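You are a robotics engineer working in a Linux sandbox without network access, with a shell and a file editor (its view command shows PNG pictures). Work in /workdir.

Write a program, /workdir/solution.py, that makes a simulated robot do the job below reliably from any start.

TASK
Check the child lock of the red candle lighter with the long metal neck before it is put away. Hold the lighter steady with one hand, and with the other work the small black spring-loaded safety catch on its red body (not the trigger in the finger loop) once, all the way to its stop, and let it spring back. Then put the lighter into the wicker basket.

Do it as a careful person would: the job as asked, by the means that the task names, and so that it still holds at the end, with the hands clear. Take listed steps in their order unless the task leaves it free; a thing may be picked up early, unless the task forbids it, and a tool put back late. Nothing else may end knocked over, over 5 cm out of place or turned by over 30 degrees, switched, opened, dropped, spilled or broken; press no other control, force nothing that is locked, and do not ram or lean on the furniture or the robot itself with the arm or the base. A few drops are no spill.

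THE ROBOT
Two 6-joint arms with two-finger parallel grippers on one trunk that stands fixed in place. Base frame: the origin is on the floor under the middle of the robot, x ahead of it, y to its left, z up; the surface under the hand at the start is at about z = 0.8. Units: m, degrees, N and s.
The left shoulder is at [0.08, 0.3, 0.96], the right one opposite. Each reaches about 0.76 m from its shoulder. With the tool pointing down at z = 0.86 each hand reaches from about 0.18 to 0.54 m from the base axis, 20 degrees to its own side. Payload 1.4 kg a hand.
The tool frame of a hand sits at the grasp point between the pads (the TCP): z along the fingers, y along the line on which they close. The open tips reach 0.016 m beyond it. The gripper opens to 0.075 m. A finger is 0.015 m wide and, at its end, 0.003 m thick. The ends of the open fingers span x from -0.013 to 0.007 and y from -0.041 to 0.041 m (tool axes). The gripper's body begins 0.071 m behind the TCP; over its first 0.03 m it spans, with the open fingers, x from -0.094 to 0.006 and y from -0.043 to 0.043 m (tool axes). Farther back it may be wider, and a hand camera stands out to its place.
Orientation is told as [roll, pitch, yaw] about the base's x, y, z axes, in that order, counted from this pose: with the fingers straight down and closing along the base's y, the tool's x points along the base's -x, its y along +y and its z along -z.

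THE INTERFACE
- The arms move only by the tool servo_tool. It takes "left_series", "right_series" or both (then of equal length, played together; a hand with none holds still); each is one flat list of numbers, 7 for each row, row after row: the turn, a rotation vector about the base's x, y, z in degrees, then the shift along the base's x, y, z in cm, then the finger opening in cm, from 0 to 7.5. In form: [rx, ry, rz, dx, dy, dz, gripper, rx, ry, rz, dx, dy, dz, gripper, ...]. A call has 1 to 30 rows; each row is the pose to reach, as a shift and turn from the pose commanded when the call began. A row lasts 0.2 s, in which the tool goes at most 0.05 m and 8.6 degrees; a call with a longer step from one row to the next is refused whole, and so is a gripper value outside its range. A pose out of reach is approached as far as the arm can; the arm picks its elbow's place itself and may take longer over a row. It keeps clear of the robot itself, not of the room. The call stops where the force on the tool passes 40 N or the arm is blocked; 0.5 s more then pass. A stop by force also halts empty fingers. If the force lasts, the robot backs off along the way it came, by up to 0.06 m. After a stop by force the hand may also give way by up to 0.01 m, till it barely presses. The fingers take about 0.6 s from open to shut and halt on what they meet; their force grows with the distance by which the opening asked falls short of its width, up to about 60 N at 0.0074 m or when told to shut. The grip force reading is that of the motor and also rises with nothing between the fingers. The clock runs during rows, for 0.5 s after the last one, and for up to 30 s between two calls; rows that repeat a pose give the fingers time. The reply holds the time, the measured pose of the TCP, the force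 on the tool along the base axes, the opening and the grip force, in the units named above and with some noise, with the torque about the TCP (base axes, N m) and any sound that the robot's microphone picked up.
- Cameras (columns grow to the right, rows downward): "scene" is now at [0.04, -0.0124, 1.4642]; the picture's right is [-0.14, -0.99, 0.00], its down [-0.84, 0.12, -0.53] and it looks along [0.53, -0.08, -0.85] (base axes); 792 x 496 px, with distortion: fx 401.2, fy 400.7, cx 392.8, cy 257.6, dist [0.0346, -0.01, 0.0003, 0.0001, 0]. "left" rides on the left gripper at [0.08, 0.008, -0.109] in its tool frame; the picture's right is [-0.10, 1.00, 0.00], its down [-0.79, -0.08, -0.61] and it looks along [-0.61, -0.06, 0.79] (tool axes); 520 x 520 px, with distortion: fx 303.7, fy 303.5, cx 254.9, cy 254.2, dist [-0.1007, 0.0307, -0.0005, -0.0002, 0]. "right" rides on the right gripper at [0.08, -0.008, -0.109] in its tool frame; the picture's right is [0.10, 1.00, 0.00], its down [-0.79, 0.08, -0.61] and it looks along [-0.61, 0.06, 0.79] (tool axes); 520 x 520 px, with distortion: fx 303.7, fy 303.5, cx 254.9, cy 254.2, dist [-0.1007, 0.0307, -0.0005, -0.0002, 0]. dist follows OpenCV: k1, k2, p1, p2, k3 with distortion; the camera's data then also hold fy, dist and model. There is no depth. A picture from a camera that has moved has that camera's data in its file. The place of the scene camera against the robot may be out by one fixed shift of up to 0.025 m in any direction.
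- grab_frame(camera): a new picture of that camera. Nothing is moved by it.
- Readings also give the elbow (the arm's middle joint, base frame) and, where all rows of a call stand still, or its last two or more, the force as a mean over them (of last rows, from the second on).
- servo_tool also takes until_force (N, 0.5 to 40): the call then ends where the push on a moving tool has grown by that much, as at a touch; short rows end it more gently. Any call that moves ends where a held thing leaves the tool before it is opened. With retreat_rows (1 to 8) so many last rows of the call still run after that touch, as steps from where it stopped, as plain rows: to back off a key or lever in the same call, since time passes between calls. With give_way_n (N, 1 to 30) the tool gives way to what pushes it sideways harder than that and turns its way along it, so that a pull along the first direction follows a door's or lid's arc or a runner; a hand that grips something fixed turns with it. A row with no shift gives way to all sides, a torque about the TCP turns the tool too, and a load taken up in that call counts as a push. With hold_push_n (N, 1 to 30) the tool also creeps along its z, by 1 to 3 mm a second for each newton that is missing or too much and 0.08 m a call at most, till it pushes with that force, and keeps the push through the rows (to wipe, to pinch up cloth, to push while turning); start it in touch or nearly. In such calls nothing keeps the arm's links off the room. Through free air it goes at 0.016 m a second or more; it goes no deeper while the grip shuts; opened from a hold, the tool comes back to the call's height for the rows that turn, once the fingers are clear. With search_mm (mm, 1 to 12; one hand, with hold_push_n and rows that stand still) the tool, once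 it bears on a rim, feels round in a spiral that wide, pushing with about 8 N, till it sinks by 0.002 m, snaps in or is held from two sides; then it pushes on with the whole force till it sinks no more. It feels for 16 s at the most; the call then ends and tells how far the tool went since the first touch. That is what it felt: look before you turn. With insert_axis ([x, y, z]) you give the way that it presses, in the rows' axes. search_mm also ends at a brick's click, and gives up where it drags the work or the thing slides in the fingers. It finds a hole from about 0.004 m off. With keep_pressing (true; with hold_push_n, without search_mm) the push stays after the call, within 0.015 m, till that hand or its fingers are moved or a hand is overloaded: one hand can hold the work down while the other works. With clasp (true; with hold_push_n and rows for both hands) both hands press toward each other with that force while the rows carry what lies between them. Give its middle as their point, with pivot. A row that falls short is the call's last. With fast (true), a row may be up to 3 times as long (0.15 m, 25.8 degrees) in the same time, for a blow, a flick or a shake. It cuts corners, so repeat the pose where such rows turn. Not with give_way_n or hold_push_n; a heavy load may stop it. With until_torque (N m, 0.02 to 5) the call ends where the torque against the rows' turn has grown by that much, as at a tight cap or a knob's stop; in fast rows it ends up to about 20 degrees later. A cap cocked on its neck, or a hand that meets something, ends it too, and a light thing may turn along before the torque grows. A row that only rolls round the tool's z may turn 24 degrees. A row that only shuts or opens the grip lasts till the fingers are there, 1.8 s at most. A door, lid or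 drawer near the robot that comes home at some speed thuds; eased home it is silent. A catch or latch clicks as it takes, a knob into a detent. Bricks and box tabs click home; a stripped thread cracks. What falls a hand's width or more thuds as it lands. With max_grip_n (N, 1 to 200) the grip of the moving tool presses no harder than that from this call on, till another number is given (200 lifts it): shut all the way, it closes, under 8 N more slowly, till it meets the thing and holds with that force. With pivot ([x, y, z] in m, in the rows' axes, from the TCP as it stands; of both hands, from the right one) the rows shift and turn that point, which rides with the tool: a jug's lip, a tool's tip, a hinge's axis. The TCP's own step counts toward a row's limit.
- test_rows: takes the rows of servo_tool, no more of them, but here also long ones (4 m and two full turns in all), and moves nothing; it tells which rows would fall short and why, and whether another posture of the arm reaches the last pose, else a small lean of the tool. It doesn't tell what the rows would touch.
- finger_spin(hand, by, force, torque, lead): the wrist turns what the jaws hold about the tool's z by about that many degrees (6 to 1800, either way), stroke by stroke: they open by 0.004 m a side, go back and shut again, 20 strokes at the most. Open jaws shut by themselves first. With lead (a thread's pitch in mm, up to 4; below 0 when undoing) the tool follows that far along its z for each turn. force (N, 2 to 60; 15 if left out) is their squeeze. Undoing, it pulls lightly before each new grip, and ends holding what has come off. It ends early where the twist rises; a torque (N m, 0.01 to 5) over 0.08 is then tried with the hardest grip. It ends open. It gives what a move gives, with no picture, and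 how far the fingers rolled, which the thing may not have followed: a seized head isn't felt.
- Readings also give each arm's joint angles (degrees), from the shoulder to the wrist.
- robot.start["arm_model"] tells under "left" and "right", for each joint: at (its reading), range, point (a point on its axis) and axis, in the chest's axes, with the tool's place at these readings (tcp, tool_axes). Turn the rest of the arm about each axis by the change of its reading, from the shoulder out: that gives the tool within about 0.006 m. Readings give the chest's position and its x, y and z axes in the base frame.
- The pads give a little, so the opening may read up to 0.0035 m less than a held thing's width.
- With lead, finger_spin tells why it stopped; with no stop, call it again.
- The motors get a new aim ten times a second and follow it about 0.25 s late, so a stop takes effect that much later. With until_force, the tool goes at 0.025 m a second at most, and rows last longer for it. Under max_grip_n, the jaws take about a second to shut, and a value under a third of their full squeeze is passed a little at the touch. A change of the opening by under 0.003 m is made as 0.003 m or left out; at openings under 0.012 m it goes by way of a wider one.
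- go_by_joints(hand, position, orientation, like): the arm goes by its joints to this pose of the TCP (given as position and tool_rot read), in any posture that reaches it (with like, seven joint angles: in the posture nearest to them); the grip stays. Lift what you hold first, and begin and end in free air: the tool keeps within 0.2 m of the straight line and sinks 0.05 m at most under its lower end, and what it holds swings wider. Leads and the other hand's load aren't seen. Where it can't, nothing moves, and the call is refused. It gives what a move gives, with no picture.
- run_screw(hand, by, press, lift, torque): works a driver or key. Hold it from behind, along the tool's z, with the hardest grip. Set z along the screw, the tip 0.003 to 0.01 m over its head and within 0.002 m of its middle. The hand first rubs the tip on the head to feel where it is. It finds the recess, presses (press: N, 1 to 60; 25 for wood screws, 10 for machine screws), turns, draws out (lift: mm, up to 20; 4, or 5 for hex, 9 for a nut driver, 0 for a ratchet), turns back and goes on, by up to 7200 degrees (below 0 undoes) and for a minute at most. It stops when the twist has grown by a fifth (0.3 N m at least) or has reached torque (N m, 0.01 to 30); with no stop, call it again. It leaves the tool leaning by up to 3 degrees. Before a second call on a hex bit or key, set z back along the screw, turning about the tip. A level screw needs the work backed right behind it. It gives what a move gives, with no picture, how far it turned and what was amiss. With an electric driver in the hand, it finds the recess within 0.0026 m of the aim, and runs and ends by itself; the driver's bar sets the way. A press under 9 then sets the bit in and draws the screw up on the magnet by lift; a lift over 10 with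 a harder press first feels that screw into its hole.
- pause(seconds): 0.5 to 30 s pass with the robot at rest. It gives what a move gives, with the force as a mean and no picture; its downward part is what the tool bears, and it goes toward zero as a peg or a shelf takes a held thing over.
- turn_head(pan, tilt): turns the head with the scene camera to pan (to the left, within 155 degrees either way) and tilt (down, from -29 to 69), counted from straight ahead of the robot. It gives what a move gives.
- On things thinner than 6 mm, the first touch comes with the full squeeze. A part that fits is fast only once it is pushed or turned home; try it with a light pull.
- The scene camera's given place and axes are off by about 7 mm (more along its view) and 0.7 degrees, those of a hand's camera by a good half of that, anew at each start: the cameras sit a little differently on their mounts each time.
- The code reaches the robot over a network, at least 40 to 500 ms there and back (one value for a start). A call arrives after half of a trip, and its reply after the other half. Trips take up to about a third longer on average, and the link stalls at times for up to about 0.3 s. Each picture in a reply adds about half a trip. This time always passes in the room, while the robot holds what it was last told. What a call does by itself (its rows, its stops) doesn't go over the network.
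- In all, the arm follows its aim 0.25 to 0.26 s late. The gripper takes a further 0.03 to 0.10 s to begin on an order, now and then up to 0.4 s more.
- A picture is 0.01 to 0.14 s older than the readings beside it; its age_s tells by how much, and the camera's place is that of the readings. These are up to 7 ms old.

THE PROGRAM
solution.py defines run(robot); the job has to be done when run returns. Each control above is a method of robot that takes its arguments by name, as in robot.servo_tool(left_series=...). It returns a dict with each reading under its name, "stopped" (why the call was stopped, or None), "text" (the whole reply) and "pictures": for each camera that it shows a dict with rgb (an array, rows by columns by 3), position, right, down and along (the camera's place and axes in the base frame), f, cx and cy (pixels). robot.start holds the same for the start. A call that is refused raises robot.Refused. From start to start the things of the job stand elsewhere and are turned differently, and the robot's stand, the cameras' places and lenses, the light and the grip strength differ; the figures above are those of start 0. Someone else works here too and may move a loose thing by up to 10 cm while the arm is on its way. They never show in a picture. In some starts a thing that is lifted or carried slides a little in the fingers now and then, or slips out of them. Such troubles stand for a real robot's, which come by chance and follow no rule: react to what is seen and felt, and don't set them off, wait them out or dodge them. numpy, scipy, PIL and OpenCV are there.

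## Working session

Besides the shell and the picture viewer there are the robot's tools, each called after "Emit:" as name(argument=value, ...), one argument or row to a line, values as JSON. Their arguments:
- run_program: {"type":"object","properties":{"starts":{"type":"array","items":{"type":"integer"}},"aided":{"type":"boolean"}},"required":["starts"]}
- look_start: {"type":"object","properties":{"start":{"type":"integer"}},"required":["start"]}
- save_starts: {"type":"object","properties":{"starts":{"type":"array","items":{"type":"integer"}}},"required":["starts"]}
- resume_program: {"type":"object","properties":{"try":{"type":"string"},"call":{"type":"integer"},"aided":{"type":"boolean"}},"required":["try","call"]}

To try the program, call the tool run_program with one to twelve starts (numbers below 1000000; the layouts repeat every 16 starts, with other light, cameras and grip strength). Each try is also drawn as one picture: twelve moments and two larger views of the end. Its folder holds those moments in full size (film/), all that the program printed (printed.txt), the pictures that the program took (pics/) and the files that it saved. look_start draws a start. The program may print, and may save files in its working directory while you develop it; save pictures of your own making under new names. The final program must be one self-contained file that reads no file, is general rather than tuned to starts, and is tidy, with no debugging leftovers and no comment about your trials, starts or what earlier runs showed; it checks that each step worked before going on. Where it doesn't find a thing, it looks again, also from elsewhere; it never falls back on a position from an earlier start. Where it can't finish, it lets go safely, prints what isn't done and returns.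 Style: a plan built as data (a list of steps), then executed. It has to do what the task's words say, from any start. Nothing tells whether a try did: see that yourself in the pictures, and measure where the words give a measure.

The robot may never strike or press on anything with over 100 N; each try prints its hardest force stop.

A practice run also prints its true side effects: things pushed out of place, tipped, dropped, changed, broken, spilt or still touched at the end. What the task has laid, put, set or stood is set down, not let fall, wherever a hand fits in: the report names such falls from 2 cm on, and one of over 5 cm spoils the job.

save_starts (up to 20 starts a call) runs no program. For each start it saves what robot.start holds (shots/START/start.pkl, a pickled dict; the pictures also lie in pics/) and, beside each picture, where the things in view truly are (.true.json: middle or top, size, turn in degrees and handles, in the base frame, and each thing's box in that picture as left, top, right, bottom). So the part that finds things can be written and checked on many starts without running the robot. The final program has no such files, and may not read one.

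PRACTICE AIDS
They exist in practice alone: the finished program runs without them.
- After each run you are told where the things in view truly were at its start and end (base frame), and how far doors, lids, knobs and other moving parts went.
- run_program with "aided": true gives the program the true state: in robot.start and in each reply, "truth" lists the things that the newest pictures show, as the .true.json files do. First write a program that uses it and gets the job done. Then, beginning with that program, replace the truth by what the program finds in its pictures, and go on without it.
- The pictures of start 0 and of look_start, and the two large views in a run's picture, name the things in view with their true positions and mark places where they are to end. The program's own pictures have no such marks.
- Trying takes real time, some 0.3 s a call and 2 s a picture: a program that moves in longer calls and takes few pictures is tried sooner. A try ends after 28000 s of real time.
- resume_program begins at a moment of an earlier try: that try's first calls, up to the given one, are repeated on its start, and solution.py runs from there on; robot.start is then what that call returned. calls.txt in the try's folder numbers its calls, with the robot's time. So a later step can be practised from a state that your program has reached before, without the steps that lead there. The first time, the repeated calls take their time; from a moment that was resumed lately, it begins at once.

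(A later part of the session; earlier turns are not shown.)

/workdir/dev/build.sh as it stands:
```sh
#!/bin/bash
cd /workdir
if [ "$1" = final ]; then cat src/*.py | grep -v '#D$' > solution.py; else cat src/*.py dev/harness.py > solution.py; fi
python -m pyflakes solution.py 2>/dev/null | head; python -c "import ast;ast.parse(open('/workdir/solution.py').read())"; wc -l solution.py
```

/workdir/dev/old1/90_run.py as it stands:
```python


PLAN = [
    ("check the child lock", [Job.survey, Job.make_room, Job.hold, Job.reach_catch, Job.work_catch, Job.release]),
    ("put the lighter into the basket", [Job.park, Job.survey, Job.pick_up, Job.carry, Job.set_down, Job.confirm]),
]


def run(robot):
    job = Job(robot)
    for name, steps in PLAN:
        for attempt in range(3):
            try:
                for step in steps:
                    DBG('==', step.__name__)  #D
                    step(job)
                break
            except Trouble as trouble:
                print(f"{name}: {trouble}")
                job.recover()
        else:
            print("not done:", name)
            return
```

```bash
cd /workdir && cat src/60_job.py
```

```text
# ---------------------------------------------------------------- the job

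HEAD_POSES = ((0, 58), (22, 58), (-22, 58), (0, 68), (0, 45))
LIFT = 0.04
# The fingers' gap from the back of the catch to the front of the body, with the catch at its stop.
GAP_AT_STOP = CATCH_HALF[0] - CATCH_CENTRE[0] - CATCH_TRAVEL


def park_pose(hand):
    return Pose(np.array([0.33, 0.33 * SIDE[hand], TABLE_Z + 0.13]), np.diag([-1.0, 1.0, -1.0]))


class Job:
    """The steps of the job, and what is known about the lighter and the basket.

    Places are as the scene camera has them, with the table at its known height.
    """

    def __init__(self, robot):
        self.robot = robot
        self.readings = dict(robot.start)
        self.arms = {hand: Arm(robot, hand, self.readings) for hand in HANDS}
        self.scene_lift = 0.0
        self.rests = RESTS[:1]
        self.setbacks = collections.Counter()
        self.lighter = self.basket = self.table_edge = self.check = self.choice = None
        self.carrier = self.load = self.picked_at = self.resting = self.over_basket = None

    # ---- looking

    def scene_view(self):
        picture = self.robot.grab_frame(camera="scene")["pictures"]["scene"]
        return View(picture, Pose(self.scene_lift * UP, np.eye(3)))

    def look_over_table(self):
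        """Looks for the basket and the lighter in a new scene picture; tells whether the lighter shows."""
        view = self.scene_view()
        basket = find_basket(view) or self.basket
        if basket is None:
            return False
        lift = TABLE_Z - basket.p[2]
        self.scene_lift += lift
        self.basket = basket.shifted(lift * UP)
        red = RedParts(view)
        lighter = find_lighter(red, rough_lighter_poses(red, basket.p[2], self.rests))
        if lighter:
            self.lighter = lighter.shifted(lift * UP)
            self.table_edge = find_table_edge(view, lighter.outer([-BODY_HALF[0], 0, 0]), basket.p[2])
            DBG('survey lighter', self.lighter.p, np.degrees(self.lighter.yaw).round(1), 'up %d' % self.lighter.R[2, 2].round(), 'basket', self.basket.p, np.degrees(self.basket.yaw).round(1), 'edge %.3f' % self.table_edge)  #D
        return lighter is not None

    def survey(self):
        """Finds the basket and the lighter; if need be with the arms aside and the head turned."""
        if self.look_over_table():
            return
        for pan, tilt in HEAD_POSES:
            if self.basket:
                self.park()
            self.readings.update(self.robot.turn_head(pan=pan, tilt=tilt))
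            if self.look_over_table():
                return
        raise Trouble("the lighter isn't in sight" if self.basket else "the basket isn't in sight")

    def lighter_unmoved(self):
        """Whether the scene camera shows the lighter where it was."""
        seen = find_lighter(RedParts(self.scene_view()), [self.lighter])
        DBG('unmoved?', seen and (seen.p - self.lighter.p) * 1000)  #D
        return seen is not None and np.linalg.norm(seen.p - self.lighter.p) < 0.01

    def correct(self, arm, sighting):
        """Learns from the lighter's known place how far the readings of an arm that sees it are off."""
        arm.shift, arm.twist = arm.shift + self.lighter.p - sighting.pose.p, arm.twist + sighting.twist
        arm.has_sighted, self.lighter = True, Pose(self.lighter.p, sighting.pose.R)

    def first_sight(self, arm, held=False):
        """Finds the lighter in the camera of a hand that has come over it, and makes sure that it wasn't moved."""
        red, hover = arm.look(), arm.reading
        guesses = [self.lighter] + [Pose(np.r_[pose.p[:2], self.lighter.p[2]], self.lighter.R)
                                    for pose in rough_lighter_poses(red, TABLE_Z, [rest_of(self.lighter)])]
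        sighting = best_sighting(red, guesses, (0.007, 0.03, 0.025 if arm.has_sighted else 0.05), arm.tool.p)
        error = sighting and self.lighter.p - sighting.pose.p
        if sighting is None or np.linalg.norm(arm.shift + error) > 0.05:
            raise Trouble("the lighter isn't where it was last seen")
        DBG('first sight', arm.hand, 'q %.2f' % sighting.quality, 'error', error * 1000, 'shift', (arm.shift + error) * 1000, 'twist', np.degrees(arm.twist + sighting.twist))  #D
        if not held and np.linalg.norm(error[:2]) > 0.012 and not self.lighter_unmoved():
            self.park(arm)
            if not self.lighter_unmoved():
                raise Trouble("the lighter has been moved")
            self.travel(arm, hover.turned(arm.twist, hover.p).shifted(arm.shift))
        self.correct(arm, sighting)

    def sight(self, arm):
        """Measures anew, with its camera, where a hand stands against the lighter."""
        sighting = fit_lighter(arm.look(), self.lighter, (0.005, 0.03, 0.02), arm.tool.p)
        DBG('sight', arm.hand, 'q %.2f' % sighting.quality, 'offset', (sighting.pose.p - self.lighter.p) * 1000, 'twist', np.degrees(arm.twist + sighting.twist), 'tip', sighting.seen.inner(arm.tool.outer(FINGERTIPS_MIDDLE)) * 1000, level=1 + (sighting.quality > 0.7))  #D
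        if sighting.quality < 0.35 or np.linalg.norm(sighting.pose.p - self.lighter.p) > 0.02:
            raise Trouble("the lighter has moved")
        self.correct(arm, sighting)

    # ---- moving

    def room(self, hand):
        return Room(hand, self.arms[hand].twist, self.arms[hand].shift, self.basket, self.table_edge)

    def rooms(self):
        return {hand: self.room(hand) for hand in HANDS}

    def spheres(self, arm):
        return self.room(arm.hand).spheres(arm.tool, arm.gap)

    def other(self, arm):
        return self.arms[HANDS[1 - HANDS.index(arm.hand)]]

    def shared_room(self, arm):
        return replace(self.room(arm.hand), other_arm=self.spheres(self.other(arm)))

    def travel(self, arm, goal, load=None):
        arm.follow(find_way(self.shared_room(arm), arm.aim, goal, max(arm.gap, arm.opening), load))

    def park(self, *arms):
        """Takes these arms, or both, out of the way."""
        for arm in arms or self.arms.values():
            arm.back_out()
            goal = park_pose(arm.hand).shifted(arm.shift)
            if np.linalg.norm(arm.tool.p - goal.p) > 0.05:
                self.travel(arm, goal)

    def above(self, grasp, height):
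        return lying_frame(self.lighter) @ raised(grasp, height)

    def off_grasp(self, arm, grasp):
        """How far the fingertips are along and across the lighter from their way into a grasp, and how high."""
        tips = lying_frame(self.lighter).inner(arm.tool.outer(FINGERTIPS_MIDDLE))
        height = tips[2] - grasp.outer(FINGERTIPS_MIDDLE)[2]
        return tips - raised(grasp, height).outer(FINGERTIPS_MIDDLE) + height * UP

    def approach(self, take, opening, back, held=False):
        """Brings a hand over its grasp, `back` nearer to the body's end, where its camera sights the lighter."""
        def hover(back):
            pose = self.above(take.grasp, HOVER).shifted(-back * self.lighter.R[:, 0])
            return with_room(self.shared_room(arm), pose, opening)

        arm, self.choice = self.arms[take.hand], take.choice
        arm.opening, arm.free_opening, planned_blind = opening, opening, not arm.has_sighted
        self.travel(arm, hover(back))
        self.first_sight(arm, held)
        arm.way_out = [hover(back if held else 0)]
        slacks = grasp_slacks(self.shared_room(arm), self.lighter, take.grasp, opening)
        DBG('room', slacks.min(0) * 1000)  #D
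        if planned_blind and slacks[:, 1].min() < 0.015:
            raise Trouble(f"the {arm.hand} hand is nearer to the basket than planned")
        if slacks[0].min() < 0.002:
            raise Blocked(f"the {arm.hand} hand has no room at the lighter")

    def line_up(self, arm, grasp, tolerance, lean_tolerance):
        """Steers the fingertips by sight to just above their place in a grasp."""
        for _ in range(4):
            goal = self.above(grasp, 0.018 + arm.opening / 2 * abs(grasp.R[2, 1]))
            arm.move(goal)
            if arm.tool.p[2] - goal.p[2] > 0.02:
                raise Blocked(f"something is in the way of the {arm.hand} hand")
            self.sight(arm)
            lean = np.linalg.norm(turn_between(arm.tool.R, self.above(grasp, 0).R))
            if np.abs(self.off_grasp(arm, grasp)[:2]).max() < tolerance and lean < lean_tolerance:
                return

    def take_neck(self, take):
        """Shuts a hand on the neck of the lighter as it lies."""
        arm, grasp = self.arms[take.hand], take.grasp
        along = grasp.outer(FINGERTIPS_MIDDLE)[0]
        self.park(self.other(arm))
        self.approach(take, NECK_OPENING, max(along - 0.06, 0))
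        self.line_up(arm, grasp, 0.005, np.radians(4))
        slant = arm.opening / 2 * abs(grasp.R[2, 1])
        for depth in (0.008, 0.018):
            arm.press_toward(self.above(grasp, slant - depth))
            _, aside, high = self.off_grasp(arm, grasp)
            if high < slant + 0.004:
                break
        DBG('touch', self.off_grasp(arm, grasp) * 1000, 'strain %.0f' % (arm.strain * 1000), 'F', self.readings[arm.hand + '_wrist_force'])  #D
        if abs(aside) > 0.013 or high > slant + 0.008:
            raise Blocked("the fingers didn't get down on both sides of the neck")
        if not shows_neck_at(arm.look(), lying_frame(self.lighter), along):
            raise Trouble("the lighter has moved")
        arm.ease(0.007)
        arm.set_fingers(0.0)
        if not arm.holds_neck:
            raise Blocked("the fingers missed the lighter's neck")

    # ---- checking the child lock

    def plan_hands(self):
        """Chooses the hands for the check; tells how much room they have."""
        if self.lighter.R[2, 2] < 0.5:
            raise Trouble("the catch doesn't face up")
        self.check = plan_check(self.rooms(), self.lighter, self.setbacks, may_move=False)
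        DBG('check', self.check.hold.choice, 'slack %.0f' % (self.check.slack * 1000))  #D
        return self.check.slack

    def slide_lighter(self, goal):
        """Takes the lighter by its neck to a place nearby, just clear of the table."""
        take = plan_shift(self.rooms(), self.lighter, goal, self.setbacks)
        arm = self.arms[take.hand]
        DBG('shift', take.choice, (goal.p - self.lighter.p) * 1000, np.degrees(wrap(goal.yaw - self.lighter.yaw)).round())  #D
        self.take_neck(take)
        end = Pose.level(*goal.p[:2], self.lighter.p[2], goal.yaw) @ lying_frame(self.lighter).inverse() @ arm.tool
        start, finish = (pose.shifted(0.015 * UP) for pose in (arm.tool, end))
        arm.follow(line(arm.aim, start, 2) + line(start, finish, int(2 * strides_between(start, finish)) + 1))
        arm.way_out = [end.shifted(HOVER * UP)]
        arm.bear_down(end)
        arm.let_go()
        self.park(arm)
        self.survey()

    def make_room(self):
        """Slides the lighter a little if both hands can't get at it where it lies."""
        if self.plan_hands() > 0.018:
            return
        self.slide_lighter(plan_check(self.rooms(), self.lighter, self.setbacks, may_move=True).lighter)
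        if self.plan_hands() < 0.008:
            raise Trouble("there is no room for both hands at the lighter")

    def hold(self):
        self.take_neck(self.check.hold)

    def land_at_catch(self, arm, pinch):
        """Lowers the fingertips till one rests on the body; tells whether they are at their place."""
        for depth in (0.007, 0.014, 0.021):
            arm.press_toward(self.above(pinch, -depth))
            self.sight(arm)
            along, across, high = self.off_grasp(arm, pinch)
            DBG('touch', self.off_grasp(arm, pinch) * 1000, 'strain %.0f' % (arm.strain * 1000), 'lean', np.degrees(turn_between(self.above(pinch, 0).R, arm.tool.R) @ self.lighter.R), 'F', self.readings[arm.hand + '_wrist_force'])  #D
            if abs(along) > 0.005 or abs(across) > 0.0042 or high < -0.003:
                return False
            if high < 0.0015 or (high < 0.003 and depth > 0.01):
                return True
        return False

    def reach_catch(self):
        """Sets one fingertip on the body behind the catch, with the other in front of the body."""
        arm, pinch = self.arms[self.check.pinch.hand], self.check.pinch.grasp
        self.approach(self.check.pinch, PINCH_OPENING, 0.025, held=True)
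        for _ in range(4):
            self.line_up(arm, pinch, 0.0025, np.radians(1.5))
            if self.land_at_catch(arm, pinch):
                arm.set_fingers(0.044)
                return
        raise Blocked("the fingertips don't get to the catch")

    def catch_shown(self, arm):
        """The catch's travel in a new picture of the hand, or None where it can't be told."""
        red = arm.look()
        sighting = fit_lighter(red, self.lighter, (0.005, 0.03, 0.02), arm.tool.p)
        travel = catch_travel(red, sighting.seen) if sighting.quality > 0.35 else None
        DBG('catch', None if travel is None else round(travel * 1000, 1), 'q %.2f' % sighting.quality, 'gap', arm.gap, 'grip', self.readings[arm.hand + '_finger_force'], 'tip', sighting.seen.inner(arm.tool.outer(FINGERTIPS_MIDDLE)) * 1000)  #D
        return travel

    def slide_catch(self):
        """Closes the fingers with more and more force till the catch goes no farther."""
        arm = self.arms[self.check.pinch.hand]
        if not self.other(arm).holds_neck:
            raise Trouble("the lighter isn't held")
        for force in (28, 40, 55):
            before = arm.gap
            arm.set_fingers(GAP_AT_STOP - 0.007, force)
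            if before - arm.gap < 0.0005 and arm.gap < GAP_AT_STOP + 0.002:
                break
        travel = self.catch_shown(arm)
        felt = abs(arm.gap - GAP_AT_STOP) < 0.002
        seen = travel is not None and travel > CATCH_TRAVEL - 0.001
        if not (seen or felt and (travel is None or travel > CATCH_TRAVEL / 2)):
            raise Trouble("the catch didn't get to its stop")

    def free_catch(self):
        """Opens the fingers and sees that the catch springs back."""
        arm = self.arms[self.check.pinch.hand]
        arm.let_go()
        travel = self.catch_shown(arm)
        if travel is None or travel > 0.0025:
            arm.move(self.above(self.check.pinch.grasp, 0.016))
            travel = self.catch_shown(arm)
        if travel is None or travel > 0.0025:
            raise Trouble("the catch wasn't seen to spring back")

    def release(self):
        self.park(self.arms[self.check.pinch.hand])
        self.arms[self.check.hold.hand].let_go()
        self.park()

    # ---- putting it away

    def look_into_basket(self, arm):
        """Whether a hand's camera shows the lighter on the basket's floor."""
        red = arm.look()
        poses = rough_lighter_poses(red, TABLE_Z + BASKET_FLOOR, RESTS)
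        DBG('in basket?', poses and self.basket.inner(poses[0].outer([-0.05, 0, 0])))  #D
        if poses and in_basket(self.basket, poses[0]):
            self.lighter = poses[0]
            return True
        return False

    def locate(self):
        """Finds the lighter on the table or, after a slip, in the basket."""
        if self.look_over_table():
            return
        if self.over_basket:
            arm, pose = self.over_basket
            arm.opening = OPEN
            self.travel(arm, pose)
            found = self.look_into_basket(arm)
            self.park(arm)
            if found:
                return
        self.survey()

    def lies_in_basket(self):
        return in_basket(self.basket, self.lighter)

    def pick_up(self):
        plan = plan_carry(self.rooms(), self.lighter, self.setbacks)
        if plan is None:
            raise Trouble("no hand can take the lighter from where it lies to the basket's floor")
        take, self.resting = plan
        DBG('carry', take.choice, take.grasp.p * 1000, take.grasp.R[:, 2])  #D
        arm = self.carrier = self.arms[take.hand]
        self.take_neck(take)
        self.picked_at, self.load, self.rests = arm.tool, arm.tool.inverse() @ self.lighter, RESTS
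        arm.way_out = []
        arm.move(arm.tool.shifted(self.above(take.grasp, LIFT).p - self.above(take.grasp, 0).p))

    def plan_descent(self):
        """Sees how the lighter sits in the fingers and where the basket is; returns the poses above and in it."""
        arm = self.carrier
        if not arm.holds_neck:
            raise Slipped
        sighting = best_sighting(arm.look(), [arm.tool @ self.load], (0.004, 0.02, 0.1), arm.tool.p)
        if sighting:
            DBG('load q %.2f' % sighting.quality, 'slid', (arm.tool.inner(sighting.seen.p) - self.load.p) * 1000, np.degrees(turn_between(self.load.R, arm.tool.R.T @ sighting.seen.R)), 'gap', arm.gap)  #D
            self.load = arm.tool.inverse() @ sighting.seen
        self.basket = follow_basket(self.scene_view(), self.basket, self.spheres(arm))
        DBG('believed', self.basket.inner((arm.tool @ self.load).outer([0.017, -0.0135, 0])))  #D
        return plan_delivery(self.room(arm.hand), self.load, self.resting)

    def carry(self):
        above, _ = self.plan_descent()
        self.over_basket = self.carrier, above
        self.travel(self.carrier, above, self.load)

    def set_down(self):
        arm = self.carrier
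        above, down = self.plan_descent()
        self.travel(arm, above, self.load)
        arm.way_out, arm.free_opening = [above], RELEASE_OPENING
        arm.move(above.toward(down, 0.8))
        arm.bear_down(down)
        DBG('floor', (arm.tool.p - down.p) * 1000, 'F', self.readings[arm.hand + '_wrist_force'])  #D
        if arm.tool.p[2] - down.p[2] > 0.026:
            raise Blocked("the hand didn't get down to the basket's floor")
        arm.look(); self.scene_view()  #D
        arm.let_go()
        arm.back_out()

    def confirm(self):
        """Sees the lighter lying in the basket, and takes the hand away."""
        arm = self.carrier
        arm.set_fingers(OPEN)
        inside = self.look_into_basket(arm)
        self.park()
        if not inside:
            raise Trouble("the lighter doesn't show in the basket")

    # ---- after trouble

    def put_back(self, arm):
        """Lays the held lighter on the table: where it was picked up, if it has been carried."""
        if arm is self.carrier:
            arm.back_out()
            self.travel(arm, self.picked_at.shifted(LIFT * UP), self.load)
            arm.bear_down(self.picked_at)
        else:
            arm.bear_down(arm.tool)
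        arm.way_out = [arm.tool.shifted(HOVER * UP)]

    def recover(self):
        """Lets go without dropping anything, and takes both arms out of the way."""
        for arm in sorted(self.arms.values(), key=lambda one: one.holds_neck):
            if arm.holds_neck:
                self.put_back(arm)
            arm.let_go()
            if self.basket:
                self.park(arm)
```

```bash
cd /workdir && cat src/90_run.py; cat dev/harness.py
```

```text
# ---------------------------------------------------------------- the plan

@dataclass(frozen=True)
class Step:
    """What to do, the step to go on with after trouble, and a test that makes the step needless."""
    name: str
    action: Callable
    after_trouble: str
    unless: Callable = None


PLAN = [
    Step("find the lighter and the basket", Job.survey, "find the lighter and the basket"),
    Step("make room for both hands", Job.make_room, "find the lighter and the basket"),
    Step("hold the lighter steady", Job.hold, "find the lighter and the basket"),
    Step("set the fingers at the catch", Job.reach_catch, "find the lighter and the basket"),
    Step("slide the catch to its stop", Job.slide_catch, "find the lighter and the basket"),
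    Step("let the catch spring back", Job.free_catch, "find the lighter again"),
    Step("take both hands off", Job.release, "find the lighter again"),
    Step("find the lighter again", Job.locate, "find the lighter again"),
    Step("pick the lighter up", Job.pick_up, "find the lighter again", Job.lies_in_basket),
    Step("carry it over the basket", Job.carry, "find the lighter again", Job.lies_in_basket),
    Step("set it down in the basket", Job.set_down, "find the lighter again", Job.lies_in_basket),
    Step("see that it lies in the basket", Job.confirm, "find the lighter again", Job.lies_in_basket),
]
TRIES_PER_STEP = 7


def attempt(name, action, job):
    """Does one step; returns the trouble that it ran into, if any."""
    try:
        action(job)
    except Trouble as trouble:
        print(f"Trouble in '{name}': {trouble}")
        job.setbacks[job.choice] += trouble.blame
        return trouble
    return None


def run(robot):
    job, names = Job(robot), [step.name for step in PLAN]
    troubles = collections.Counter()
    index = 0
    while index < len(PLAN):
        step = PLAN[index]
        DBG('==', step.name)  #D
        if (step.unless and step.unless(job)) or not attempt(step.name, step.action, job):
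            index += 1
            continue
        troubles[step] += 1
        clear = any(not attempt("let go and back off", Job.recover, job) for _ in range(3))
        if not clear or troubles[step] == TRIES_PER_STEP:
            print("Not done:", "; ".join(names[index:]))
            return
        index = names.index(step.after_trouble)
    print("Done.")


import pickle
np.set_printoptions(precision=3, suppress=True, linewidth=220)
class _Rec:
    def __init__(s, robot): s._r = robot; s.start = robot.start; s.Refused = robot.Refused; s.log = []; s.seen = None
    def __getattr__(s, name):
        def call(**kw):
            r = getattr(s._r, name)(**kw); s.log.append(((name, kw), r))
            if r.get('stopped') and 'until_force' not in kw: print('      STOP', len(s.log), r['stopped'][:70])
            T = {t['name']: t for t in r.get('truth') or []}
            if 'lighter safety button' in T and name == 'grab_frame':
                now = (T['lighter safety button'].get('now'), T.get('lighter trigger', {}).get('now'), T['candle lighter']['centre'], T['candle lighter']['yaw'], T['candle lighter']['tilt'])
                if 'wicker basket' in T: s.basket = T['wicker basket']
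                B = getattr(s, 'basket', None)
                if B and T['candle lighter']['centre'][2] > 0.815: now += ('inB', Pose.level(*B['centre'][:2], 0.8, np.radians(B['yaw'])).inner(T['candle lighter']['centre']).round(3).tolist())
                if now != s.seen and (s.seen is None or now[:2] != s.seen[:2] or np.abs(np.subtract(now[2], s.seen[2])).max() > 0.0025): print('        truth', len(s.log), *now)
                if now != s.seen and (s.seen is None or now[:2] != s.seen[:2] or np.abs(np.subtract(now[2], s.seen[2])).max() > 0.0025): s.seen = now
            return r
        return call
_run = run
def run(robot):
    global DBG
    rec = _Rec(robot); lines = []
    def DBG(*a, level=1):
        if level <= 1: lines.append(' '.join([f'[{len(rec.log)}]'] + [str(np.round(x, 1 if np.abs(x).max() > 1.3 else 3)) if isinstance(x, np.ndarray) else str(x) for x in a]))
    global print
    import builtins
    def print(*a):
        t = ' '.join(map(str, a)); lines.append(t)
        if not t.startswith('        truth'): builtins.print(t)
    try: _run(rec)
    finally:
        pickle.dump((robot.start, rec.log), open('log.pkl', 'wb')); open('dbg.txt', 'w').write('\n'.join(lines) + '\n')
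```

```bash
cd /workdir && dev/build.sh && mkdir -p dev/old5 && cp src/*.py dev/old5/
```

```text
1547 solution.py
```

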